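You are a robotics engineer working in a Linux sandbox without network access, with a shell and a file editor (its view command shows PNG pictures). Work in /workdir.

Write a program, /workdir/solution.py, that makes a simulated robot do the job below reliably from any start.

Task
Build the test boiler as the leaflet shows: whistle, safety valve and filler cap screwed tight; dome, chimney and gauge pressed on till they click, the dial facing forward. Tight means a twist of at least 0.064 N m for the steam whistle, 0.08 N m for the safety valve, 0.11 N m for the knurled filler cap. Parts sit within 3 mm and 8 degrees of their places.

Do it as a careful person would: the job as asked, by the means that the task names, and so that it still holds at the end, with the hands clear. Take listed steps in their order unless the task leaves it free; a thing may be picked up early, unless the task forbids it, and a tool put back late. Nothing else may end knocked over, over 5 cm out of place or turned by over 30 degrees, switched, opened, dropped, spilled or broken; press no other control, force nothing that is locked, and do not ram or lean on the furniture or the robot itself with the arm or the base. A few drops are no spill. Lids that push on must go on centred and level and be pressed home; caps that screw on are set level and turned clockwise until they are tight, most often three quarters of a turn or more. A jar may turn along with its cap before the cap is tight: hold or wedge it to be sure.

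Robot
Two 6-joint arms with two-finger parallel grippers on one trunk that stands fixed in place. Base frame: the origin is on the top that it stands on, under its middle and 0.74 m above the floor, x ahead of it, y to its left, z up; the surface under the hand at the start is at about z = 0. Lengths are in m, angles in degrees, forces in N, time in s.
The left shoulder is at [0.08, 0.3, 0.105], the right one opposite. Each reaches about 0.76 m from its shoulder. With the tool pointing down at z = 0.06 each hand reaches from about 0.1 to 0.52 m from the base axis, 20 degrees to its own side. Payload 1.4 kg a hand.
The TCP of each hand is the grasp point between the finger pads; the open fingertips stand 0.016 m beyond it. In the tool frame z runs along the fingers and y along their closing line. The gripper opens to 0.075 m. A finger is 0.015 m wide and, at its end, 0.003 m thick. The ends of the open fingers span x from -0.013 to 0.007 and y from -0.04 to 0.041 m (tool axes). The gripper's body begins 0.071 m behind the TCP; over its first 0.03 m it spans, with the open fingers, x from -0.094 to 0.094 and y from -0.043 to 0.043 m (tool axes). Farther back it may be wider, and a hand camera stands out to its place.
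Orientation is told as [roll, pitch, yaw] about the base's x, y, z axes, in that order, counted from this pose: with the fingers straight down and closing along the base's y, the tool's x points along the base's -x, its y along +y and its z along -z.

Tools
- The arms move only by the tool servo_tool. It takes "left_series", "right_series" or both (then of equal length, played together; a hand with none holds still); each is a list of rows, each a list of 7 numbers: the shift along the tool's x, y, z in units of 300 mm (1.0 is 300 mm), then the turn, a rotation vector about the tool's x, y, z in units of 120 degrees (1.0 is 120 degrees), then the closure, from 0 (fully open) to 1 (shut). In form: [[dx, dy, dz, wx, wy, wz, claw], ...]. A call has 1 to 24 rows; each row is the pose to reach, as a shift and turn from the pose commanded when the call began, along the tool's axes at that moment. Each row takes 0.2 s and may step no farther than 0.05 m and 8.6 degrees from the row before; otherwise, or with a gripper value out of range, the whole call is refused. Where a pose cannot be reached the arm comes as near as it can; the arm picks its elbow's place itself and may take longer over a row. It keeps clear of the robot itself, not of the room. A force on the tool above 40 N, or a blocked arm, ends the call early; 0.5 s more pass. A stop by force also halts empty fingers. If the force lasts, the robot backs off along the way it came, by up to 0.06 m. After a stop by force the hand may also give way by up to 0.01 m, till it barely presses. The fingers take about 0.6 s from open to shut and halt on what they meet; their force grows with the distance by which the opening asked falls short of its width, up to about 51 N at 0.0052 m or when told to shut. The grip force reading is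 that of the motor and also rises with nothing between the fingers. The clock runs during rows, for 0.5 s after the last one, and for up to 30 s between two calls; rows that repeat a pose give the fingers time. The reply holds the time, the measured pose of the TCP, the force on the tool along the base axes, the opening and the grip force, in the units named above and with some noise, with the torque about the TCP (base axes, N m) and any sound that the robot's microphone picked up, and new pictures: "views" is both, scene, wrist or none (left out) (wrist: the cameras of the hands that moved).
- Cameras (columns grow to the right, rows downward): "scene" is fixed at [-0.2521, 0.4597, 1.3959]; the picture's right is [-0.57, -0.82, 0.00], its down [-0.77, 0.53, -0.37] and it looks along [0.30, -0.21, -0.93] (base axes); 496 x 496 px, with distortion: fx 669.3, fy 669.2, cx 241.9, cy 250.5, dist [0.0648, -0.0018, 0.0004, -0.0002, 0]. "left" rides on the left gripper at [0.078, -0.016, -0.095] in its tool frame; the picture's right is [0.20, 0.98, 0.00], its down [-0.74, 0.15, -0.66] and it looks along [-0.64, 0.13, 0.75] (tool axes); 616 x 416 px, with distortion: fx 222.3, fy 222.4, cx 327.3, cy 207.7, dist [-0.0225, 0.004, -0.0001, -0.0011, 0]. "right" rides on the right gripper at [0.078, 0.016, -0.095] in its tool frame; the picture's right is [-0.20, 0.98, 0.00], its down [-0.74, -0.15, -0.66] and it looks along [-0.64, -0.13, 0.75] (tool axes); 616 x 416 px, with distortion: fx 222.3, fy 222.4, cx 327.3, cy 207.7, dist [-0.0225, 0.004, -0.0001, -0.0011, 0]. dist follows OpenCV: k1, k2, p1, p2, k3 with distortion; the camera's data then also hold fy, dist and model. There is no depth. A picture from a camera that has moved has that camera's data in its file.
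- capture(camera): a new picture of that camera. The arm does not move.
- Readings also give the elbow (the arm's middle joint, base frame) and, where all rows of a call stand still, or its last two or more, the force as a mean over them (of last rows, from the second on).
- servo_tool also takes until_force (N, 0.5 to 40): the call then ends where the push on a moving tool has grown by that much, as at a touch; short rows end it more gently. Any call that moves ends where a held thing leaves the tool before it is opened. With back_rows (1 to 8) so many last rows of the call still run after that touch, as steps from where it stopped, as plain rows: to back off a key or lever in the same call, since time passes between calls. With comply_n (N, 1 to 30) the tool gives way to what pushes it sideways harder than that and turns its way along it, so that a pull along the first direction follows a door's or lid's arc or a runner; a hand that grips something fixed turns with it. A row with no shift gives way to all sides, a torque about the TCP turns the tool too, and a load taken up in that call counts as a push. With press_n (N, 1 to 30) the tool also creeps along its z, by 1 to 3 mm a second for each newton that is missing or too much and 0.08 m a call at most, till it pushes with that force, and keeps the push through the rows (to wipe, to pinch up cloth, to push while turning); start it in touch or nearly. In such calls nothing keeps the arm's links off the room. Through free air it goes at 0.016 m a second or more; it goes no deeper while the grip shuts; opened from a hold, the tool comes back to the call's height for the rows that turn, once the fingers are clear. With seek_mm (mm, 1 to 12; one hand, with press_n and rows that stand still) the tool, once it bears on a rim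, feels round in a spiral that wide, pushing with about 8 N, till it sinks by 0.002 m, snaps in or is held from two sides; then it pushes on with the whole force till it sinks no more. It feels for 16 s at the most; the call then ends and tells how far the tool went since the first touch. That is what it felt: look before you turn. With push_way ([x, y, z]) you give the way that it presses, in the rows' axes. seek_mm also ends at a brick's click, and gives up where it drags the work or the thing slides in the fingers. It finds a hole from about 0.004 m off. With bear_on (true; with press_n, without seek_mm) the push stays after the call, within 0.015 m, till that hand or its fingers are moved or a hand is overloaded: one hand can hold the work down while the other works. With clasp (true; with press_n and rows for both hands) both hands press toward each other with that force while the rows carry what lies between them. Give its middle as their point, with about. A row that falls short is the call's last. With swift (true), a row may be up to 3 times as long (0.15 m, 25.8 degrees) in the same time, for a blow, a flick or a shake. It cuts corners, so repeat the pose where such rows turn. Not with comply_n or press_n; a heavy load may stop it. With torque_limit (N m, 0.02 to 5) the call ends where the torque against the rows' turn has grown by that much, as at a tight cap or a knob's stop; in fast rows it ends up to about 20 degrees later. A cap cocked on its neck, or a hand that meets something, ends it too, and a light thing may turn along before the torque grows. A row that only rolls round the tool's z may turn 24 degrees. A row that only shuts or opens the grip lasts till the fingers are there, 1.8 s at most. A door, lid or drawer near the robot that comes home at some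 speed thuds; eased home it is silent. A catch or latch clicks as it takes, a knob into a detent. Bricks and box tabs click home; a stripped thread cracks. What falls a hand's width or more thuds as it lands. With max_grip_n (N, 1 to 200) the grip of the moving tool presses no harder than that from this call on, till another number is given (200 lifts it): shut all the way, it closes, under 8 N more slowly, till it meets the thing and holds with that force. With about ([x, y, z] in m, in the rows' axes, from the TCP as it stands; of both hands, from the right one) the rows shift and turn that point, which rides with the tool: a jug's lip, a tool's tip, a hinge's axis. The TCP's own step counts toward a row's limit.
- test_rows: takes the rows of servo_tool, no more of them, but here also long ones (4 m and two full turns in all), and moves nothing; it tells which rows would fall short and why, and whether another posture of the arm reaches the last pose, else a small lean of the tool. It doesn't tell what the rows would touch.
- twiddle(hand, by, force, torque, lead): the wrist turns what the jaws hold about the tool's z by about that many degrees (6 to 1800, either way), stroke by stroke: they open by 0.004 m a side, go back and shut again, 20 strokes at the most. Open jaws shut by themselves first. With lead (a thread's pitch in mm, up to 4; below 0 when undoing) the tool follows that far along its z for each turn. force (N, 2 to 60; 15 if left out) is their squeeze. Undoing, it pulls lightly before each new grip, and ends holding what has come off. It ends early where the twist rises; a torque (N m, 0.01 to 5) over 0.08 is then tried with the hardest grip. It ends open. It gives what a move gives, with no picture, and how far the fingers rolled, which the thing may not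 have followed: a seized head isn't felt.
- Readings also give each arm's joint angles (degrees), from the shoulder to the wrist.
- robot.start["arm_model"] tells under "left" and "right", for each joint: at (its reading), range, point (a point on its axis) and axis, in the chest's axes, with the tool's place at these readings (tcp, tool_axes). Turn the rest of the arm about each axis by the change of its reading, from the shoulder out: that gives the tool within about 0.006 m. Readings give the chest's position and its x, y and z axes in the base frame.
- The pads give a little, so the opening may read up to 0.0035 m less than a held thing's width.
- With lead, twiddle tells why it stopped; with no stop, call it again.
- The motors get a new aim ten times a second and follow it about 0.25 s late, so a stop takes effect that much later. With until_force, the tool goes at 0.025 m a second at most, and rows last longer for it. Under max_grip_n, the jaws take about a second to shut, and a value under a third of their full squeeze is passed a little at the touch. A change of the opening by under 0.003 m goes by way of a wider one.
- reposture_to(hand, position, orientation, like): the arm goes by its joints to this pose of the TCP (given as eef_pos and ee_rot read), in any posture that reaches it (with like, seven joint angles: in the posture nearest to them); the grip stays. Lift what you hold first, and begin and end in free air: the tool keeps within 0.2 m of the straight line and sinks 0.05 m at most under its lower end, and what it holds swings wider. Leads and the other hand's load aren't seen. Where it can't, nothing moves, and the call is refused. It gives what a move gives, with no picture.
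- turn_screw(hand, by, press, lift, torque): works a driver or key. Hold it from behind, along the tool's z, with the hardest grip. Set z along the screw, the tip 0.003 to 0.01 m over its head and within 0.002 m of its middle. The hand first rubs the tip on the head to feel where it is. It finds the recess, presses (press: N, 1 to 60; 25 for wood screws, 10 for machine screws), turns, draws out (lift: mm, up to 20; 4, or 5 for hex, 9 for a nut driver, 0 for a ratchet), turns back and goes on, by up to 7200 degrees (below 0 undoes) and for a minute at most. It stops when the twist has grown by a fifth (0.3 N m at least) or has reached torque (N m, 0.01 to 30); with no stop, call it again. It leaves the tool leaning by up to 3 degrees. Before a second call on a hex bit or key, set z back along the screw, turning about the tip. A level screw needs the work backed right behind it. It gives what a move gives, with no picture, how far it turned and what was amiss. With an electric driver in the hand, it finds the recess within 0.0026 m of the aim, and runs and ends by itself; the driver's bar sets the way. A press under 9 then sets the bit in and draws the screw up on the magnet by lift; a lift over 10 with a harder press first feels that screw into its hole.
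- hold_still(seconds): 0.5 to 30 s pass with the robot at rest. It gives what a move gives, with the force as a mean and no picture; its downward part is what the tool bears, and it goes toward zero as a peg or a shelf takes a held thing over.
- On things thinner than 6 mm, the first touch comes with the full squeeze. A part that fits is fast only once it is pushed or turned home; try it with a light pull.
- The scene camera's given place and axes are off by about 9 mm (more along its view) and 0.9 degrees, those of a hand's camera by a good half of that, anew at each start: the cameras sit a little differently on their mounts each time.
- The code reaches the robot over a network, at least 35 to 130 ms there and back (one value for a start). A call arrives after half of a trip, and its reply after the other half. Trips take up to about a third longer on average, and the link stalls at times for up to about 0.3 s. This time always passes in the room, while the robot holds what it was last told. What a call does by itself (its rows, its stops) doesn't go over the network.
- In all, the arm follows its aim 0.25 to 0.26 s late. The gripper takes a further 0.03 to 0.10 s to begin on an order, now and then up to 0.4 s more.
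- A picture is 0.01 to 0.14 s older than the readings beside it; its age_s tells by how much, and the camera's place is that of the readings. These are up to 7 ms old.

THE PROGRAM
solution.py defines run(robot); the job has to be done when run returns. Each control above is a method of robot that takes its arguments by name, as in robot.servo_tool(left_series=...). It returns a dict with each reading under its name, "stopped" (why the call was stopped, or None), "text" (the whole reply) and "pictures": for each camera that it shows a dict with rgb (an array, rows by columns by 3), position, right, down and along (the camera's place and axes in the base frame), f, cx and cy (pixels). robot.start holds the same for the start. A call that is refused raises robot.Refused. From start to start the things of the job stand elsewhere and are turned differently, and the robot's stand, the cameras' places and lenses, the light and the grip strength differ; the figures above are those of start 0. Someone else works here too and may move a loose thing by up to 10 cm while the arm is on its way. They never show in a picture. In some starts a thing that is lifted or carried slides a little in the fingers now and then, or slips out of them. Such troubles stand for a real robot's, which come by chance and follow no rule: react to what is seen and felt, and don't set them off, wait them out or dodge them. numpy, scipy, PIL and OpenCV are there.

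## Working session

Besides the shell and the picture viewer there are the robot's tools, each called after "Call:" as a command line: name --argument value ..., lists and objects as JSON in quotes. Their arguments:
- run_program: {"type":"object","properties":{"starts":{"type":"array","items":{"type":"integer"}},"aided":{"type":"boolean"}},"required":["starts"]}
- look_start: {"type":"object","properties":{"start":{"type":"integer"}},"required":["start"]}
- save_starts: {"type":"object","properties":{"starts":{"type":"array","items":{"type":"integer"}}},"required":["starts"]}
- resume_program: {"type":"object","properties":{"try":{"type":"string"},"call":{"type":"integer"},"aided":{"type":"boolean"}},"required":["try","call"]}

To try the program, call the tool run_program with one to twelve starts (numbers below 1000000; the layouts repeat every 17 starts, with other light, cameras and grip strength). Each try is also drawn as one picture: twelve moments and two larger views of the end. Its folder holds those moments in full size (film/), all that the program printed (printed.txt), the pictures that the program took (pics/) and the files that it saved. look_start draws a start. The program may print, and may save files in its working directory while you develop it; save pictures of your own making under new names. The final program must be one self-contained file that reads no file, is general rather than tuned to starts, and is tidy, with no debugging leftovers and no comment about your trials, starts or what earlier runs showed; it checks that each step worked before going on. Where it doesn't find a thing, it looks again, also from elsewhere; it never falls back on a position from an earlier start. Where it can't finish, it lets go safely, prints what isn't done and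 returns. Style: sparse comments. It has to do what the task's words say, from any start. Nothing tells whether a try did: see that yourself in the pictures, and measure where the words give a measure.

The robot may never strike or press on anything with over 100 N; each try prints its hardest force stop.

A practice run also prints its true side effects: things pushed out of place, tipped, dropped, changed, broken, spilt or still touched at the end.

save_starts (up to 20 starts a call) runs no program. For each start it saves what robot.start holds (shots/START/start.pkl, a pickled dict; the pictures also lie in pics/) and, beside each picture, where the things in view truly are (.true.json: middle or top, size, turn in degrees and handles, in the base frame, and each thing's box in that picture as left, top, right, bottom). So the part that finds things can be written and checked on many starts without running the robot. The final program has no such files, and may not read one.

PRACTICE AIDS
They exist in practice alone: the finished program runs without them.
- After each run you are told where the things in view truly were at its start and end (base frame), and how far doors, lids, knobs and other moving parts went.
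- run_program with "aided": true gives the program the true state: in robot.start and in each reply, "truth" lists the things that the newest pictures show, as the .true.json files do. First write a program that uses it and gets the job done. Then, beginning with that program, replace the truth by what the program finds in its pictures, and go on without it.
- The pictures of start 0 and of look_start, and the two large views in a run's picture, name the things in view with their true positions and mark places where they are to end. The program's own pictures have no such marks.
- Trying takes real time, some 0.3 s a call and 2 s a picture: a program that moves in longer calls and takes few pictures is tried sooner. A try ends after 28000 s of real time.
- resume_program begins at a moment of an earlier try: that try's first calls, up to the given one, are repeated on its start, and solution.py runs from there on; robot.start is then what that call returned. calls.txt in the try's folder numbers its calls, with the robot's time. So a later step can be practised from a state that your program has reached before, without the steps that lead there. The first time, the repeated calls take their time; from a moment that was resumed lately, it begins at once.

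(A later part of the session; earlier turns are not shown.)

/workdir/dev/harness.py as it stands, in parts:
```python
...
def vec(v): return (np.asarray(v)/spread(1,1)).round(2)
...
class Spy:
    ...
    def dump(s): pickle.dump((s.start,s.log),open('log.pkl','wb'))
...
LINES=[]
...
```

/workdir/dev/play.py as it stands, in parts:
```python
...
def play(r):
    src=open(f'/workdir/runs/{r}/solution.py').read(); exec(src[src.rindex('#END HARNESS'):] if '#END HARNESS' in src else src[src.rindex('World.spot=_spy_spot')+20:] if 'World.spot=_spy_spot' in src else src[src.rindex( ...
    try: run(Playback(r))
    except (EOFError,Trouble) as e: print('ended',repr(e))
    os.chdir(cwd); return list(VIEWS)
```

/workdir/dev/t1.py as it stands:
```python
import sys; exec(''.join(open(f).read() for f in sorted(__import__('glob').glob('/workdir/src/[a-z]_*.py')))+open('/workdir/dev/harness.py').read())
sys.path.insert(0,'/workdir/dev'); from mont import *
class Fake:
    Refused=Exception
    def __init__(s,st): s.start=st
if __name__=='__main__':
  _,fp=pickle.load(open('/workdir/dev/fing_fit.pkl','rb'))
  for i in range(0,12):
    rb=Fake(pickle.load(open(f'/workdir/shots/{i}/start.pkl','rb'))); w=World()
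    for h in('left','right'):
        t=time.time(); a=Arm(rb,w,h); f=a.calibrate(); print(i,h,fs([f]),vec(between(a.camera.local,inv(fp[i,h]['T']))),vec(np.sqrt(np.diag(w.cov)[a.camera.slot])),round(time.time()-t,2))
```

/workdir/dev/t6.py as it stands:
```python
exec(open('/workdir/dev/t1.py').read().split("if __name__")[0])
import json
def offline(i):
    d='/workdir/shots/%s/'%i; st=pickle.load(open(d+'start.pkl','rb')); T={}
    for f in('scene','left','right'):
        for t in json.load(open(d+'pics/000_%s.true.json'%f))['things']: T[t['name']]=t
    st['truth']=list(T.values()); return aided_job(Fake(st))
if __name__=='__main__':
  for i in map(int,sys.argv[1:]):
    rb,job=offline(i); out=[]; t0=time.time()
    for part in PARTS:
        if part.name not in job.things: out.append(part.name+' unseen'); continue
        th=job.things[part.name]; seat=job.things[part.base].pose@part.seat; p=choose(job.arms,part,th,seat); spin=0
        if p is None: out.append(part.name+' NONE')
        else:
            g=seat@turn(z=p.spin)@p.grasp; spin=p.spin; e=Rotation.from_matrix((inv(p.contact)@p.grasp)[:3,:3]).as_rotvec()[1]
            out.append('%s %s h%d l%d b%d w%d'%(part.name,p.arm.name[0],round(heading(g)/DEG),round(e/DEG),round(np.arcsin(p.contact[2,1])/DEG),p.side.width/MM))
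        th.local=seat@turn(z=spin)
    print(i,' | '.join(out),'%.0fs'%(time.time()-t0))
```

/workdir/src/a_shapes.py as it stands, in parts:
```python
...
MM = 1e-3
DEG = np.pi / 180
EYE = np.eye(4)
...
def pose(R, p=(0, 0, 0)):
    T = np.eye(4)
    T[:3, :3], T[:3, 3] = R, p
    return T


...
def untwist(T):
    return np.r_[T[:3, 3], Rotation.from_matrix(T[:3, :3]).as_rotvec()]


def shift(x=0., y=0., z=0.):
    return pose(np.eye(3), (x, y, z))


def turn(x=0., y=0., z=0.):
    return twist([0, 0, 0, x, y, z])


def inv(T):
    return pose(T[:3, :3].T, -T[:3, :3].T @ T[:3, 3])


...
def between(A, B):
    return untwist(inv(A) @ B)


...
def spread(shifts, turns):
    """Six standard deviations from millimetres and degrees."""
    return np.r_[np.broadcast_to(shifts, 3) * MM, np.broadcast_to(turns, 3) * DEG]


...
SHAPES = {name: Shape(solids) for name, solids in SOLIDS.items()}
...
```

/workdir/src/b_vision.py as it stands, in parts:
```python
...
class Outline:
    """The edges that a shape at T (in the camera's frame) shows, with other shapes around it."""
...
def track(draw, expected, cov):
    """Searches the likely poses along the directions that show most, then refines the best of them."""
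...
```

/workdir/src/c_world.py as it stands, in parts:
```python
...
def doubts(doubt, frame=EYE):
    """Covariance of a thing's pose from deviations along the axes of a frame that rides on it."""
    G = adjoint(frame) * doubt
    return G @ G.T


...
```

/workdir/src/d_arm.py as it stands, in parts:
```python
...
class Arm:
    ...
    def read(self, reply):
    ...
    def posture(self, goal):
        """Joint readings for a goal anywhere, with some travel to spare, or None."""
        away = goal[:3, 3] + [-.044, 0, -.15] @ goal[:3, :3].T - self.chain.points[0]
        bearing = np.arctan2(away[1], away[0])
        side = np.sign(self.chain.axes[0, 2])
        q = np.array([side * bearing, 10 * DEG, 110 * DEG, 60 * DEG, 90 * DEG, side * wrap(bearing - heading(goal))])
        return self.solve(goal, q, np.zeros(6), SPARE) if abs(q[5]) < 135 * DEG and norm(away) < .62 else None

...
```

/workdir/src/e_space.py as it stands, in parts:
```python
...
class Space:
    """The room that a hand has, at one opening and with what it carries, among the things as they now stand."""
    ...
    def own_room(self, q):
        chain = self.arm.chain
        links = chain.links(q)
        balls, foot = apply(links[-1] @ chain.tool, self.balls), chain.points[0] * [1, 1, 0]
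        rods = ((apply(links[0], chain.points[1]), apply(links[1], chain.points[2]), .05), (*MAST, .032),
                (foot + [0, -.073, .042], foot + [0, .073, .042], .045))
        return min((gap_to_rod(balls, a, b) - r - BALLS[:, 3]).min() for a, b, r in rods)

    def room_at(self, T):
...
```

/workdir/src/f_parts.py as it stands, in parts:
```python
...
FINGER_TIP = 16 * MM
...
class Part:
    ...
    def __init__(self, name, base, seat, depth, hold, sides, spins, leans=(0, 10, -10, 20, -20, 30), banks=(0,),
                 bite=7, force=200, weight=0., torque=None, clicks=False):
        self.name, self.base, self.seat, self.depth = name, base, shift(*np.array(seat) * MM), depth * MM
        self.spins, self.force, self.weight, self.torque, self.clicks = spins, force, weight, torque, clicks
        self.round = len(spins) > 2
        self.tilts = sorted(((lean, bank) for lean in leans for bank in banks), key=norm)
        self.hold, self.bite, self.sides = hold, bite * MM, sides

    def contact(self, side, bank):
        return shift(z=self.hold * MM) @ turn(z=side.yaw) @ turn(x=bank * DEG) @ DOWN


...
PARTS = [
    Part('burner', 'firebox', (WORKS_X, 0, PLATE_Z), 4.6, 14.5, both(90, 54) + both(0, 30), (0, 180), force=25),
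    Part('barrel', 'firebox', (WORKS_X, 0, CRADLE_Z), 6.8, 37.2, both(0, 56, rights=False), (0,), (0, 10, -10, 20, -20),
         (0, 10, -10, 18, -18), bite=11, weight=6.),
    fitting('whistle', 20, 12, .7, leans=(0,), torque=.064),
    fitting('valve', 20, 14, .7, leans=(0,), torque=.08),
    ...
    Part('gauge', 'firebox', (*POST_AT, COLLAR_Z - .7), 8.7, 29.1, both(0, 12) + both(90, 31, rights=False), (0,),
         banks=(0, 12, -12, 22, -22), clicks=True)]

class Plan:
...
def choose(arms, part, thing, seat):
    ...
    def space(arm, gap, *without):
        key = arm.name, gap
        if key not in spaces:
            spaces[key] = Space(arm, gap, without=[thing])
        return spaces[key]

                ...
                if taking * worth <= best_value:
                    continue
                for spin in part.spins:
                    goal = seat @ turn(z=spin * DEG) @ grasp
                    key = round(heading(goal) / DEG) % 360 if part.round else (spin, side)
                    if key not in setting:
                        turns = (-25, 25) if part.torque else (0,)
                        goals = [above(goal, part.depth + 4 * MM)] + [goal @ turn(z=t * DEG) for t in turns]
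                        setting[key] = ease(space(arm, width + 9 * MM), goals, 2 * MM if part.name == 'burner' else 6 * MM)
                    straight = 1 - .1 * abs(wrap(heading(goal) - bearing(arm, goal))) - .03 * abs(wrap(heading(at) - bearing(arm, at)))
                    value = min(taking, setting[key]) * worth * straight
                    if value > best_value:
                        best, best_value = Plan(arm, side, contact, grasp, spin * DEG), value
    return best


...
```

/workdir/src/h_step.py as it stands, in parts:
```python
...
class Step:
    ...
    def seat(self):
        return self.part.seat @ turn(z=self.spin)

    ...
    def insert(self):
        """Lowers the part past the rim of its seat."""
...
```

```bash
cd /workdir; cat > /tmp/g.py <<'E'
exec(open('/workdir/dev/t6.py').read().split("if __name__=='__main__':")[0])
rb,job=offline(int(sys.argv[1]))
for part in PARTS[:-1]: job.things[part.name].local=job.things[part.base].pose@part.seat
part=PARTS[-1]; th=job.things['gauge']; seat=job.things['firebox'].pose@part.seat; arm=job.arms[1]
print(arm.chain.limits/DEG, arm.chain.points)
for side in part.sides:
  sp=Space(arm,side.width+9*MM,without=[th])
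  for lean in (-20,0,10,20,30,40,50):
    row=[]
    for bank in (-35,-25,-12,0,12,25,35):
        g=seat@part.contact(side,bank)@turn(y=lean*DEG)@shift(z=part.bite-FINGER_TIP); q=arm.posture(g)
        row.append('   --  %3d'%(sp.room_at(g)/MM) if q is None else '%3d/%3d/%2d'%(sp.own_room(q)/MM,sp.room_at(g)/MM,min(99,abs(q[:,None]-arm.chain.limits).min()/DEG)))
    print(round(side.yaw/DEG),'l%3d'%lean,' | '.join(row))
E
python3 /tmp/g.py 7
```

```text
[[-148.  173.]
 [ -88.  118.]
 [   2.  175.]
 [ -88.   88.]
 [   2.  178.]
 [-118.  118.]] [[ 0.06 -0.3   0.06]
 [ 0.06 -0.32  0.11]
 [ 0.07 -0.33  0.37]
 [ 0.11 -0.58  0.36]
 [ 0.12 -0.61  0.29]
 [ 0.11 -0.57  0.25]]
0 l-20    --   -2 |    --   -1 |    --   -2 | -17/  0/ 5 | -32/  5/ 7 | -49/  8/10 |    --    7
0 l  0    --    7 |    --    9 | -11/ 12/ 5 | -11/ 14/ 9 | -25/ 12/11 | -40/  9/ 9 | -48/  7/ 4
0 l 10    --    7 |    --    8 | -10/ 11/ 5 | -10/ 13/ 8 | -20/ 11/10 | -34/  8/ 9 | -40/  7/ 6
0 l 20    --    6 |    --    8 |  -8/ 10/ 4 |  -8/ 13/ 7 | -15/ 10/ 9 | -25/  8/ 8 | -33/  6/ 7
0 l 30    --    6 |    --    7 |    --   10 |  -6/ 12/ 6 |  -9/ 10/ 7 | -16/  7/ 7 | -31/  6/ 7
0 l 40    --    5 |    --    7 |    --   10 |  -5/ 12/ 4 |  -3/ 10/ 6 | -10/  7/ 6 | -27/  5/ 6
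0 l 50    --    6 |    --    7 |    --   10 |    --   12 |   0/ 10/ 4 | -10/  7/ 4 | -22/  6/ 4
180 l-20    --    7 |    --    8 |    --   10 |    --    5 |    --    3 |    --    2 |    --    2
180 l  0    --    5 | -38/  5/ 5 | -29/  2/ 7 | -17/ -3/ 5 |    --   -4 |    --   -6 |    --   -8
180 l 10    --    2 |    --    0 | -32/  0/ 7 | -20/ -4/ 6 |    --   -5 |    --  -10 |    --  -15
180 l 20    --    0 | -44/ -2/ 4 | -35/ -3/ 6 | -23/ -7/ 6 | -12/-10/ 4 |    --  -14 |    --  -19
180 l 30    --   -2 | -44/ -5/ 5 | -36/ -8/ 6 | -26/-12/ 5 | -16/-15/ 4 |    --  -20 |    --  -25
180 l 40 -45/ -8/ 6 | -47/-10/ 6 | -35/-14/ 6 | -28/-19/ 5 | -19/-24/ 4 |    --  -26 |    --  -26
180 l 50 -39/-20/ 7 | -45/-23/ 7 | -33/-25/ 6 | -27/-25/ 5 | -21/-27/ 4 |    --  -25 |    --  -26
90 l-20   0/ -9/ 6 |  -4/ -7/10 | -25/ -3/15 | -27/  0/16 |  -6/  0/12 |   7/  1/ 7 |   6/  3/ 4
90 l  0  16/-14/ 7 |   5/-10/10 |  -8/ -4/12 | -12/ -2/12 |  -2/  0/10 |  14/  1/ 7 |    --    3
90 l 10  23/-15/ 5 |  12/-11/ 8 |   0/ -6/10 |  -4/ -3/10 |   2/  0/ 8 |  17/  1/ 5 |    --    2
90 l 20    --  -16 |  19/-12/ 5 |   6/ -7/ 7 |   1/ -3/ 7 |   6/  0/ 5 |    --    0 |    --    2
90 l 30    --  -17 |    --  -12 |    --   -8 |    --   -4 |    --   -2 |    --    0 |    --    1
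90 l 40    --  -17 |    --  -14 |    --   -9 |    --   -6 |    --   -4 |    --   -2 |    --    0
90 l 50    --  -17 |    --  -13 |    --  -10 |    --   -7 |    --   -6 |    --   -5 |    --   -4
270 l-20    --    3 |    --    1 |    --    1 |    --    0 |    --   -3 |    --   -7 |    --  -10
270 l  0    --    3 |    --    1 |    --    0 |    --    0 |    --    0 |    --   -1 |    --   -3
270 l 10    --    3 |    --    1 |    --    0 |    --    0 |    --    0 |    --    0 |    --   -1
270 l 20    --    3 |    --    1 |    --    0 |    --    0 |    --    0 |    --    0 |    --    0
270 l 30    --    4 |    --    2 |    --    1 |    --    0 |    --    0 |    --    0 |    --    0
270 l 40    --    4 |    --    2 |    --    1 |    --    1 |    --    0 |    --    0 |    --    0
270 l 50    --    3 |    --    2 |    --    1 |    --    1 |    --    0 |    --    1 |    --    1
```

```bash
cd /workdir; cat > /tmp/e.py <<'E'
import sys; sys.path.insert(0,'/workdir/dev'); from ed import *
sub('src/f_parts.py',"banks=(0, 12, -12, 22, -22), clicks=True)]","banks=(0, 12, -12, 24, -24, 30, -30), bite=5, clicks=True)]")
sub('src/f_parts.py',"space(arm, width + 9 * MM)","space(arm, width + part.release)")
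sub('src/f_parts.py',"        self.round = len(spins) > 2\n","        self.round, self.release = len(spins) > 2, (10 if torque else 7) * MM\n")
E
python3 /tmp/e.py; python3 dev/t6.py 0 1 2 3 4 5 6 7 8 9 10 11 12 13 14 15 16
```

```text
0 burner l h-90 l0 b0 w30 | barrel l h90 l0 b18 w56 | whistle l h-45 l0 b0 w12 | valve l h-45 l0 b0 w14 | cap l h-75 l0 b0 w22 | dome l h-30 l0 b0 w29 | chimney l h-45 l-10 b0 w21 | gauge l h-90 l-10 b0 w12 8s
1 burner l h-90 l0 b0 w30 | barrel l h90 l0 b18 w56 | whistle l h-45 l0 b0 w12 | valve l h-45 l0 b0 w14 | cap l h-75 l0 b0 w22 | dome l h-30 l0 b0 w29 | chimney l h-45 l-10 b0 w21 | gauge r h90 l-20 b0 w12 10s
2 burner l h-90 l0 b0 w30 | barrel l h90 l0 b18 w56 | whistle l h-45 l0 b0 w12 | valve l h-45 l0 b0 w14 | cap l h-75 l0 b0 w22 | dome l h-30 l0 b0 w29 | chimney l h-45 l-10 b0 w21 | gauge r h90 l-20 b0 w12 8s
3 burner l h-90 l0 b0 w30 | barrel l h90 l0 b18 w56 | whistle l h-45 l0 b0 w12 | valve l h-45 l0 b0 w14 | cap l h-75 l0 b0 w22 | dome l h-30 l0 b0 w29 | chimney l h-45 l-10 b0 w21 | gauge r h90 l-20 b0 w12 7s
4 burner l h-90 l0 b0 w30 | barrel l h90 l0 b18 w56 | whistle l h-45 l0 b0 w12 | valve l h-45 l0 b0 w14 | cap l h-75 l0 b0 w22 | dome l h-30 l0 b0 w29 | chimney l h-45 l-10 b0 w21 | gauge r h90 l-20 b0 w12 8s
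5 burner r h90 l0 b0 w30 | barrel r h90 l0 b0 w56 | whistle r h45 l0 b0 w12 | valve r h-15 l0 b0 w14 | cap r h-30 l0 b0 w22 | dome r h15 l0 b0 w29 | chimney r h60 l0 b0 w21 | gauge r h0 l0 b24 w31 3s
6 burner l h-90 l0 b0 w30 | barrel l h90 l0 b18 w56 | whistle l h-45 l0 b0 w12 | valve l h-45 l0 b0 w14 | cap l h-75 l0 b0 w22 | dome l h-30 l0 b0 w29 | chimney l h-45 l-10 b0 w21 | gauge r h90 l-20 b0 w12 8s
7 burner r h90 l0 b0 w30 | barrel r h90 l0 b0 w56 | whistle r h45 l0 b0 w12 | valve r h-15 l0 b0 w14 | cap r h-30 l0 b0 w22 | dome r h15 l0 b0 w29 | chimney r h60 l0 b0 w21 | gauge r h0 l-10 b24 w31 3s
8 burner l h-90 l0 b0 w30 | barrel l h90 l0 b18 w56 | whistle l h-45 l0 b0 w12 | valve l h-45 l0 b0 w14 | cap l h-75 l0 b0 w22 | dome l h-30 l0 b0 w29 | chimney l h-45 l-10 b0 w21 | gauge r h90 l-20 b0 w12 7s
9 burner l h-90 l0 b0 w30 | barrel l h90 l0 b18 w56 | whistle l h-45 l0 b0 w12 | valve l h-45 l0 b0 w14 | cap l h-75 l0 b0 w22 | dome l h-30 l0 b0 w29 | chimney l h-45 l-10 b0 w21 | gauge r h90 l-20 b0 w12 7s
10 burner r h90 l0 b0 w30 | barrel r h90 l0 b0 w56 | whistle r h45 l0 b0 w12 | valve r h30 l0 b0 w14 | cap r h-30 l0 b0 w22 | dome r h15 l0 b0 w29 | chimney r h60 l0 b0 w21 | gauge NONE 3s
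11 burner r h90 l0 b0 w30 | barrel r h90 l0 b0 w56 | whistle r h45 l0 b0 w12 | valve r h30 l0 b0 w14 | cap r h-30 l0 b0 w22 | dome r h15 l0 b0 w29 | chimney r h60 l0 b0 w21 | gauge r h0 l0 b24 w31 3s
12 burner r h90 l0 b0 w30 | barrel r h90 l0 b0 w56 | whistle r h45 l0 b0 w12 | valve unseen | cap r h30 l0 b0 w22 | dome r h15 l0 b0 w29 | chimney r h60 l0 b0 w21 | gauge r h0 l-10 b24 w31 2s
13 burner l h-90 l0 b0 w30 | barrel l h90 l0 b18 w56 | whistle l h-45 l0 b0 w12 | valve l h-45 l0 b0 w14 | cap l h-75 l0 b0 w22 | dome l h-30 l0 b0 w29 | chimney l h-45 l-10 b0 w21 | gauge r h90 l-20 b0 w12 6s
14 burner l h-90 l0 b0 w30 | barrel l h90 l0 b18 w56 | whistle l h-45 l0 b0 w12 | valve l h-45 l0 b0 w14 | cap l h-60 l0 b0 w22 | dome l h-30 l0 b0 w29 | chimney l h-45 l-10 b0 w21 | gauge r h90 l-20 b0 w12 7s
15 burner r h90 l0 b0 w30 | barrel r h90 l0 b0 w56 | whistle r h45 l0 b0 w12 | valve r h30 l0 b0 w14 | cap r h-30 l0 b0 w22 | dome r h15 l0 b0 w29 | chimney r h60 l0 b0 w21 | gauge r h0 l-10 b24 w31 3s
16 burner l h-90 l0 b0 w30 | barrel l h90 l0 b18 w56 | whistle l h-45 l0 b0 w12 | valve l h-45 l0 b0 w14 | cap l h-75 l0 b0 w22 | dome l h-30 l0 b0 w29 | chimney l h-45 l-10 b0 w21 | gauge l h-90 l-10 b0 w12 6s
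```

```bash
cd /workdir; grep -h -A22 "PLAN dome" runs/025_start0/dbg.txt | cut -c1-200 | tail -14; grep -h -A26 "PLAN chimney" runs/025_start0/dbg.txt | cut -c1-200 | tail -16; grep -h -A16 "PLAN burner" runs/024_start0/dbg.txt | cut -c1-200 | tail -9; grep -h "stroke\|sweep" runs/024_start0/dbg.txt | cut -c1-160
```

```text
n86 t187 l g28.8 F[ 2 -1  1] look [0.27 n1381 s3.3 g0.04] [0.44 n227 s0.9 g0.00] off [ 1.62  4.05 30.08  0.59 -0.66 -0.52] hand [-0.16 -0.   -0.42 -0.05  0.09 -0.16]
n88 t190 l g28.8 F[ 2 -1  1] look [0.27 n1298 s2.0 g0.03] [0.41 n231 s0.9 g0.01] off [ 0.02  2.42 14.41  0.19 -0.4   0.12] hand [-0.18 -0.   -0.41 -0.05  0.13 -0.21]
checkpoint dome_hover call 88
n89 t193 l g28.8 F[1 1 1] hover [0.68 0.45 9.06 0.1  0.53 0.13]
n90 t195 l g28.8 F[ 0 -1  2] felt [-0.63  0.94  0.54  0.32  0.97  0.13] ['the left tool went since the first touch: [0.0004, -0.0001, -0.0007]', 'heard: snap', 'stopped in row 2 (left hand): it sank a
n91 t195 l g28.8 F[ 0 -1  2] look [0.28 n1162 s2.3 g0.04] [0.34 n202 s0.9 g0.03] off [-0.61  0.5   0.66  0.19  0.87  0.3 ] hand [-0.19  0.   -0.39 -0.05  0.13 -0.3 ]
 TRUE dome [0.185, 0.205, 0.117] yaw -43.0 tilt 0 z [0.103, 0.131] |
 TRUE dome [0.185, 0.205, 0.117] yaw -43.0 tilt 0 z [0.103, 0.131] | barrel [0.185, 0.205, 0.074] yaw -90.0 tilt 0 z [0.036, 0.112] |
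checkpoint dome_in call 91
n92 t198 l g28.8 F[ 1 -2  6] press 4 [-0.16  0.47  0.36  0.15  0.02  0.35] [ 0.47 -0.12  0.1 ] []
n93 t200 l g28.8 F[ 0 -1 12] press 8 [-0.24 -0.2  -0.12  0.15 -0.25  0.17] [ 0.26 -0.28  0.08] []
n94 t201 l g28.8 F[-3  1 10] press 12 [-0.17  0.02 -0.63  0.08  0.46  0.02] [ 0.08 -0.27  0.04] []
n95 t202 l g28.8 F[ 0 -4 17] press 16 [-0.41  0.17 -0.78  0.15  0.03  0.1 ] [ 0.4  -0.13  0.03] []
n96 t203 l g28.8 F[-1  0 18] press 20 [-0.2   0.17 -1.32 -0.01  0.87  0.12] [ 0.17 -0.31 -0.03] []
checkpoint chimney_hover call 128
n129 t261 l g21.1 F[-1  1  1] hover [ 0.52 -0.83 11.15  0.11  0.06  0.17]
n130 t263 l g21.1 F[ 0 -1  2] felt [ 0.67  0.57  2.87  0.25 -0.04 -0.44] ['the left tool went since the first touch: [0.0002, 0.0, -0.0065]', 'heard: snap', 'stopped in row 2 (left hand): it sank and 
n131 t263 l g21.1 F[ 0 -1  2] look [0.26 n1006 s1.7 g0.03] [0.40 n502 s1.0 g-0.01] off [ 0.09  0.62  3.34  0.25  0.07 -0.31] hand [ 0.11 -0.03 -0.2   0.05 -0.13 -0.19]
 TRUE chimney [0.185, 0.291, 0.139] yaw -14.0 tilt 0 z [0.103, 0.175] |
 TRUE chimney [0.185, 0.291, 0.139] yaw -14.0 tilt 0 z [0.103, 0.175] | barrel [0.185, 0.205, 0.074] yaw -90.0 tilt 0 z [0.036, 0.112] |
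checkpoint chimney_in call 131
n132 t266 l g21.1 F[ 2 -1  6] press 4 [ 0.58  0.86  3.4   0.12 -0.1  -0.03] [ 0.14  0.12 -0.05] []
n133 t268 l g21.1 F[ 2  3 10] press 8 [ 0.56  0.02  3.14  0.15 -0.18 -0.26] [ 0.09  0.29 -0.01] []
n134 t269 l g21.1 F[ 0 -1 16] press 12 [ 0.57  0.38  2.39  0.13 -0.08 -0.22] [ 0.04  0.24 -0.04] []
n135 t270 l g21.1 F[ 3 -2 20] press 16 [ 0.42  0.84  2.42  0.08 -0.22  0.09] [ 0.22  0.38 -0.07] []
n136 t271 l g21.1 F[ 2  3 24] press 20 [ 0.45  0.2   1.71  0.04 -0.    0.13] [0.18 0.31 0.  ] []
n137 t272 l g21.1 F[ 2  1 26] press 24 [-0.85 -0.02  1.04  0.03  0.03 -0.05] [0.18 0.41 0.05] []
n138 t274 l g21.1 F[ 1  1 30] press 28 [-0.81 -0.04 -0.66 -0.12  0.6   0.05] [0.16 0.26 0.  ] []
n139 t275 l g21.1 F[ 0  0 27] press 32 [-0.07  0.32  0.36  0.07  0.17 -0.05] [0.11 0.34 0.04] []
n140 t276 l g21.1 F[-1  0 28] press 36 [-0.51  0.54 -5.91  0.09  0.08  0.08] [ 0.12  0.15 -0.04] []
n18 t28 l g29.5 F[ 2 -1  0] travelled [ 0.18  0.65 -1.08 -0.22 -0.09 -0.3 ]
n19 t28 l g29.5 F[ 2 -1  0] look [0.53 n1044 s1.2] [0.52 n643 s1.5 g-0.00] off [ 3.5  -8.49 24.79 -0.34  0.38  0.49] hand [-1.11  0.06 -1.1   0.1  -0.39 -0.15]
n21 t30 l g29.5 F[0 0 0] look [0.56 n1061 s1.7] [0.55 n645 s1.5 g-0.00] off [ 0.09 -0.78 10.3  -0.2   0.03  0.19] hand [-1.11  0.06 -1.11  0.1  -0.37 -0.15]
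checkpoint burner_hover call 21
n23 t36 l g29.5 F[0 0 1] look [0.55 n1037 s1.6] [0.54 n644 s1.5 g0.00] off [ 0.74 -0.29  7.09 -0.06 -0.33  0.09] hand [-1.1   0.06 -1.13  0.1  -0.37 -0.15]
n23 t36 l g29.5 F[0 0 1] align [-0.74  0.29  0.51  0.06  0.33 -0.09]
n25 t42 l g29.5 F[1 0 0] look [0.54 n1032 s1.2] [0.54 n644 s1.5 g0.00] off [ 0.13 -0.28  7.36 -0.27 -0.06 -0.05] hand [-1.09  0.06 -1.14  0.1  -0.36 -0.15]
n25 t42 l g29.5 F[1 0 0] align [-0.13  0.28  0.24  0.27  0.06  0.05]
n27 t48 l g29.5 F[ 0 -1  0] look [0.54 n971 s0.4] [0.55 n644 s1.5 g0.00] off [ 0.21  0.49  6.88 -0.08 -0.07  0.05] hand [-1.09  0.06 -1.14  0.1  -0.36 -0.15]
n148 t314 l g10.7 F[ 2 -2  5] sweep -30.00000000000001 90.0 129.99999999999997
n150 t322 l g10.7 F[ 0 -3  2] stroke 120 [ 0.02 -0.05  0.05] [ 0.68 -0.72  1.35  0.68  1.12 -0.98] 0 []
n157 t338 l g10.7 F[1 1 2] stroke 280 [-0.12 -0.14  0.02] [ 0.54 -0.44  1.18  0.69 -0.38 -1.14] 0 []
n164 t356 l g10.8 F[ 1 -2  2] stroke 440 [-0.01 -0.07  0.08] [ 0.2  -0.63  1.16  0.82  1.12 -1.36] 0 []
n171 t372 l g10.6 F[ 1 -1  1] stroke 600 [-0.11 -0.03  0.07] [ 0.21 -0.74  1.18  0.76  1.01 -1.81] 0 []
n178 t389 l g10.7 F[ 0 -2  1] stroke 760 [ 0.02 -0.05  0.06] [ 0.4  -0.74  1.23  0.68  1.17 -0.95] 0 []
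n186 t411 l g10.5 F[ 0 -2  2] stroke 920 [ 0.06 -0.04  0.08] [ 0.33 -0.43  1.09  0.91  0.65 -1.3 ] 0 []
n193 t428 l g10.7 F[ 0 -3  2] stroke 1080 [ 0.03 -0.07  0.09] [ 0.25 -0.33  1.06  0.7   1.16 -1.54] 0 []
n201 t449 l g10.8 F[ 0 -3  2] stroke 1240 [ 0.12 -0.09  0.07] [ 0.68 -0.41  0.99  0.78  0.64 -0.62] 0 []
n208 t466 l g10.5 F[ 0 -2  2] stroke 1400 [ 0.   -0.02  0.11] [ 0.59 -0.56  1.06  0.58  1.01 -1.62] 0 []
n216 t488 l g10.8 F[ 1 -1  2] stroke 1560 [ 0.04 -0.1   0.2 ] [ 0.95 -0.56  1.09  0.36 -0.72 -2.01] 1 []
n222 t502 l g10.6 F[1 0 0] stroke 1605 [-0.05 -0.13  0.28] [ 0.67 -0.71  1.07  0.77  0.28 -2.8 ] 2 []
```

View /workdir/runs/025_start0/chimney_in.png

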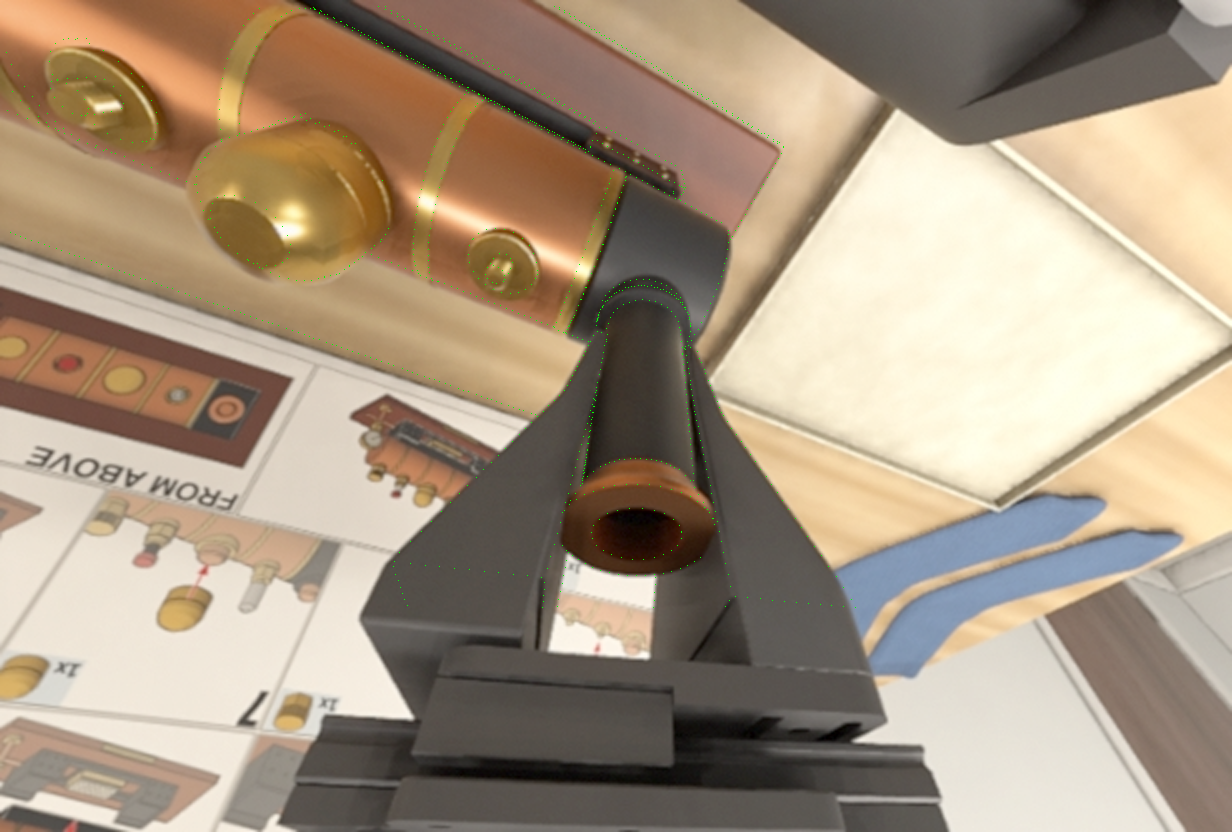

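```bash
cd /workdir; cat > /tmp/h.py <<'E'
exec(open('/workdir/dev/play.py').read())
V=play(sys.argv[1]); pickle.dump([{k:(v[k] if k not in('pic','others') else None) for k in v} for v in V],open('/tmp/V.pkl','wb'))
print('\n'.join(l[:170] for l in LINES if 'look' in l or 'held' in l or 'TRUE' in l))
rel={'firebox':inv(PARTS[1].seat),'barrel':EYE,'dome':PARTS[5].seat,'chimney':PARTS[6].seat}
last=[v for v in V if v['name']=='barrel' and not v['held']][-6:]
for v in last:
    pic=v['pic']; print('n',v['n'],'cam in barrel',vec(untwist(inv(v['Tf'])))[:3])
    for n,R in rel.items():
        T=v['Tf']@R
        for u in V:
            if u['pic'] is pic and u['name']==n: T=u['Tf']
        others=[(SHAPES[m],v['Tf']@S) for m,S in rel.items() if m!=n and m in('firebox','barrel','dome')]+v['others'][-1:]
        f=track(lambda at:Outline(pic,SHAPES[n],at,others,'table' if n=='firebox' else 'wood'),T,doubts(spread(4,1.)))
        if f.count: print('   ',n,'%.2f n%d'%(f.score,f.count),'rel to filter barrel seat',vec(between(v['Tf']@R,f.T)),'sd',vec(np.sqrt(np.diag(np.linalg.inv(f.info+np.linalg.inv(doubts(spread(4,1.))))))))
E
time python3 /tmp/h.py 025_start0 2>&1 | tail -64
```

```text
n14 t21 l g29.3 F[-1  0 -1] held [0.48 n633 s0.8] [-0.22  0.05 -0.67  0.04 -0.49  0.05]
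 TRUE burner [0.132, 0.444, 0.031] yaw -90.0 tilt 0 z [0.023, 0.039] |
n20 t34 l g29.3 F[ 1 -1  0] look [0.52 n1041 s1.5] [0.54 n634 s1.1 g-0.00] off [ 4.23 -8.92 26.07 -0.65  0.45  0.1 ] hand [-0.18  0.05 -0.71  0.04 -0.43  0.05]
n22 t36 l g29.3 F[1 1 1] look [0.54 n1056 s2.0] [0.55 n633 s1.2 g0.00] off [ 0.42 -0.5  10.77 -0.38 -0.05  0.2 ] hand [-0.22  0.05 -0.66  0.05 -0.45  0.05]
n25 t56 l g29.3 F[ 1 -2  7] look [0.54 n1012 s1.3] [0.53 n636 s1.2 g0.00] off [-0.37 -0.32  0.73  0.66 -1.12 -0.57] hand [-0.2   0.05 -0.69  0.05 -0.44  0.05]
 TRUE burner [0.185, 0.205, 0.021] yaw 90.0 tilt 2 z [0.012, 0.03] |
 TRUE burner [0.185, 0.205, 0.021] yaw 90.0 tilt 2 z [0.012, 0.03] | firebox [0.185, 0.195, 0.03] yaw -90.0 tilt 0 z [0.0, 0.06] |
n27 t58 l g29.3 F[ 1 -2 12] look [0.52 n1008 s0.7] [0.55 n601 s1.2 g0.01] off [-0.64 -0.43 -0.07 -0.75  0.4  -0.48] hand [-0.21  0.05 -0.69  0.05 -0.45  0.05]
n30 t63 l g40.4 F[-1  0 -2] look [0.48 n1305 s2.0] [0.59 n607 s1.0 g-0.00] off [-0.72 -0.38 -0.43 -0.48  0.14 -0.16] hand 
 TRUE burner [0.185, 0.205, 0.02] yaw 90.0 tilt 0 z [0.012, 0.028] | firebox [0.185, 0.195, 0.03] yaw -90.0 tilt 0 z [0.0, 0.06] |
n44 t102 l g55.8 F[-1 -2  0] held [0.28 n1087 s1.5] [ 0.35  0.16 -1.64  0.46 -0.08 -0.08]
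 TRUE barrel [0.207, 0.495, 0.056] yaw -90.0 tilt 1 z [0.016, 0.096] |
n49 t109 l g55.8 F[ 4  1 -4] look [0.58 n225 s1.4] [0.29 n1079 s1.4 g0.02] off [-5.74 70.94 18.3  -0.36  0.15  0.88] hand [ 0.37  0.16 -1.66  0.46 -0.08 -0.08]
n52 t115 l g55.8 F[ 3  0 -4] look [0.62 n223 s2.5] [0.35 n1069 s2.1 g0.09 JOLT] off [ 6.3   0.42 31.5   6.3  -0.08 -0.14] hand [ 1.81 -0.19 -2.8   0.31  0.44 -0.31]
n54 t120 l g55.8 F[-1 -1 -4] look [0.53 n360 s1.2] [0.34 n1070 s1.0 g0.00] off [ 2.56  0.26 12.37 -0.1  -0.44 -0.4 ] hand [ 1.81 -0.19 -2.8   0.31  0.43 -0.31]
n57 t140 l g55.8 F[ 0 -2  0] look [0.60 n362 s0.8] [0.35 n1096 s0.9 g0.23 JOLT] off [ 2.33  0.98  1.27  1.04 -0.63  0.45] hand [ 1.75 -0.32 -3.37  0.15  2.77 -0.22]
 TRUE barrel [0.184, 0.205, 0.075] yaw -90.0 tilt 1 z [0.036, 0.114] |
 TRUE barrel [0.184, 0.205, 0.075] yaw -90.0 tilt 1 z [0.036, 0.114] | firebox [0.185, 0.195, 0.03] yaw -90.0 tilt 0 z [0.0, 0.06] |
n59 t144 l g55.8 F[-1 -1 -4] look [0.52 n364 s1.0] [0.34 n1081 s0.4 g0.06 JOLT] off [ 2.08  0.67  0.65 -0.18 -0.54  0.26] hand [ 1.89 -0.38 -3.28  0.07  1.82 -0.24]
n64 t157 l g65.5 F[-2 -1 -1] look [0.69 n270 s2.0] [0.31 n1435 s2.3 g0.02] off [ 1.29  0.5   1.24 -0.43 -0.93  0.17] hand 
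 TRUE barrel [0.185, 0.205, 0.074] yaw -90.0 tilt 0 z [0.036, 0.112] | firebox [0.185, 0.195, 0.03] yaw -90.0 tilt 0 z [0.0, 0.06] |
n78 t178 l g28.8 F[1 0 6] held [0.40 n230 s0.3] [-0.14 -0.02 -0.45 -0.06  0.04  0.03]
 TRUE dome [0.217, -0.027, 0.069] yaw -95.0 tilt 1 z [0.055, 0.083] |
n83 t187 l g28.8 F[ 2 -1  1] look [0.27 n1382 s3.3 g0.05] [0.44 n227 s0.9 g0.00] off [ 1.71  4.13 30.7   0.52 -0.61 -0.64] hand [-0.2  -0.01 -0.4  -0.06  0.13 -0.03]
n85 t190 l g28.8 F[ 2 -1  1] look [0.28 n1298 s2.0 g0.02] [0.41 n231 s0.9 g0.01] off [ 0.13  2.5  15.    0.1  -0.35  0.  ] hand [-0.2  -0.01 -0.4  -0.06  0.16 -0.08]
n87 t195 l g28.8 F[ 0 -1  2] felt [-0.55  1.05  1.1   0.23  1.04  0.02] ['the left tool went since the first touch: [0.0004, -0.0001, -0.0007]', 'heard: snap', 'stopped i
n88 t195 l g28.8 F[ 0 -1  2] look [0.29 n1165 s2.6 g0.04] [0.33 n206 s0.9 g0.03] off [-0.47  0.56  1.18  0.04  0.94  0.2 ] hand [-0.22 -0.01 -0.37 -0.06  0.17 -0.2 ]
 TRUE dome [0.185, 0.205, 0.117] yaw -43.0 tilt 0 z [0.103, 0.131] |
 TRUE dome [0.185, 0.205, 0.117] yaw -43.0 tilt 0 z [0.103, 0.131] | barrel [0.185, 0.205, 0.074] yaw -90.0 tilt 0 z [0.036, 0.112] |
n98 t209 l g28.8 F[ 0  0 26] look [0.31 n1156 s3.5 g0.03] [0.38 n195 s0.9 g0.05 JOLT] off [ 0.04  0.24  1.29 -0.17 -1.75  0.23] hand [ 0.7  -0.11 -2.13 -0.22 -1.88 -0.51]
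n102 t216 l g39.8 F[-2  1 -2] look [0.31 n1169 s1.4 g0.01] [0.18 n207 s0.9 g0.01 BAD] off [-0.4   0.2   2.88 -0.18 -1.74  0.25] hand 
 TRUE dome [0.185, 0.206, 0.117] yaw -43.0 tilt 0 z [0.103, 0.131] | barrel [0.185, 0.206, 0.074] yaw -90.0 tilt 0 z [0.036, 0.112] |
n117 t245 l g21.1 F[ 1 -2  3] held [0.55 n502 s0.5] [ 0.06 -0.04 -0.14  0.05 -0.1  -0.14]
 TRUE chimney [0.212, -0.093, 0.059] yaw -95.0 tilt 0 z [0.023, 0.095] |
n 64 cam in barrel [ 71.04  24.68 190.78]
    firebox 0.72 n259 rel to filter barrel seat [-2.5  -0.26 -2.07  0.41  1.03 -0.18] sd [1.8  0.19 0.75 0.96 0.54 0.19]
    barrel 0.35 n1177 rel to filter barrel seat [ 0.06 -0.1   0.23 -0.11 -0.05  0.01] sd [0.26 0.26 0.27 0.31 0.19 0.08]
    dome 0.24 n189 rel to filter barrel seat [ 6.52  1.95 -9.21 -0.32  0.36 -0.02] sd [1.13 0.49 1.47 0.88 0.9  0.99]
    chimney 0.19 n183 rel to filter barrel seat [ 1.34 -2.68  0.51 -0.03  0.07 -0.01] sd [2.56 0.59 2.2  0.95 0.98 1.  ]
n 83 cam in barrel [-43.2  -52.38 204.93]
    firebox 0.65 n822 rel to filter barrel seat [-0.26  1.71  0.78  0.33  0.93 -0.02] sd [0.41 0.11 0.88 0.28 0.47 0.08]
    barrel 0.29 n1247 rel to filter barrel seat [-0.16 -0.07 -0.15 -0.02  0.35  0.05] sd [0.14 0.23 0.18 0.26 0.16 0.09]
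    dome 0.23 n227 rel to filter barrel seat [-2.21  3.51 31.85  0.7  -0.24 44.38] sd [0.51 0.27 0.75 0.7  0.75 0.99]
    chimney 0.05 n305 rel to filter barrel seat [ 2.36  1.25 -3.89  0.34 -0.06  0.01] sd [0.63 0.64 0.68 0.43 0.48 0.99]
n 85 cam in barrel [-42.83 -54.22 189.59]
    firebox 0.67 n841 rel to filter barrel seat [-0.2   2.17  1.01  0.6   0.79 -0.06] sd [0.39 0.1  0.79 0.27 0.42 0.07]
    barrel 0.29 n1231 rel to filter barrel seat [-0.06  0.23 -0.25  0.26  0.28 -0.  ] sd [0.12 0.22 0.15 0.25 0.13 0.08]
    dome 0.23 n231 rel to filter barrel seat [-2.19  1.32 15.96  0.23 -0.   45.01] sd [0.49 0.27 0.72 0.7  0.73 0.99]
    chimney 0.10 n450 rel to filter barrel seat [ 6.61 -1.81  0.84 -0.32 -0.32 -0.  ] sd [0.21 0.28 0.62 0.39 0.22 0.99]
n 88 cam in barrel [-40.2  -54.3  177.31]
    firebox 0.66 n886 rel to filter barrel seat [-0.12  1.95  0.6   0.94  0.39  0.05] sd [0.27 0.09 0.65 0.25 0.37 0.06]
    barrel 0.30 n1166 rel to filter barrel seat [-0.28  0.28 -0.08  0.35  0.32 -0.06] sd [0.1  0.21 0.14 0.24 0.12 0.08]
    dome 0.24 n204 rel to filter barrel seat [-1.56 -0.89  2.53 -0.17  1.14 45.2 ] sd [0.7  0.35 0.81 0.76 0.75 0.99]
    chimney 0.07 n343 rel to filter barrel seat [-0.36  0.12  0.7   0.13  0.73 -0.02] sd [0.26 0.27 0.69 0.47 0.26 0.97]
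n 98 cam in barrel [-41.18 -54.2  174.98]
    firebox 0.66 n878 rel to filter barrel seat [ 1.24  2.29 -0.29  0.86  0.26  0.01] sd [0.29 0.09 0.68 0.25 0.38 0.07]
    barrel 0.30 n1163 rel to filter barrel seat [ 0.73  0.75 -1.47  0.53  0.06 -0.12] sd [0.1  0.21 0.14 0.24 0.12 0.08]
    dome 0.23 n197 rel to filter barrel seat [-0.73 -0.45  1.61  0.5  -0.85 45.24] sd [0.8  0.36 0.9  0.77 0.8  0.99]
    chimney 0.11 n414 rel to filter barrel seat [ 7.56 -2.04  0.85  0.34 -1.34 -0.03] sd [0.22 0.25 0.68 0.46 0.29 0.98]
n 102 cam in barrel [-47.34 -60.49 210.48]
    firebox 0.63 n748 rel to filter barrel seat [-1.59  1.95  2.81  1.18  0.26  0.07] sd [0.56 0.13 1.06 0.32 0.48 0.09]
    barrel 0.31 n1172 rel to filter barrel seat [-0.04  0.13 -0.08  0.05  0.15  0.06] sd [0.16 0.25 0.21 0.29 0.17 0.1 ]
    dome 0.19 n207 rel to filter barrel seat [ 0.03 -0.63  2.62  0.08 -1.81 45.24] sd [0.92 0.29 1.26 0.77 0.88 0.99]
    chimney 0.07 n320 rel to filter barrel seat [-5.68 -0.78 -3.93  0.63 -0.03 -0.  ] sd [0.49 0.62 0.8  0.4  0.34 0.99]
real	0m52.444s
user	1m30.675s
sys	0m4.613s
```

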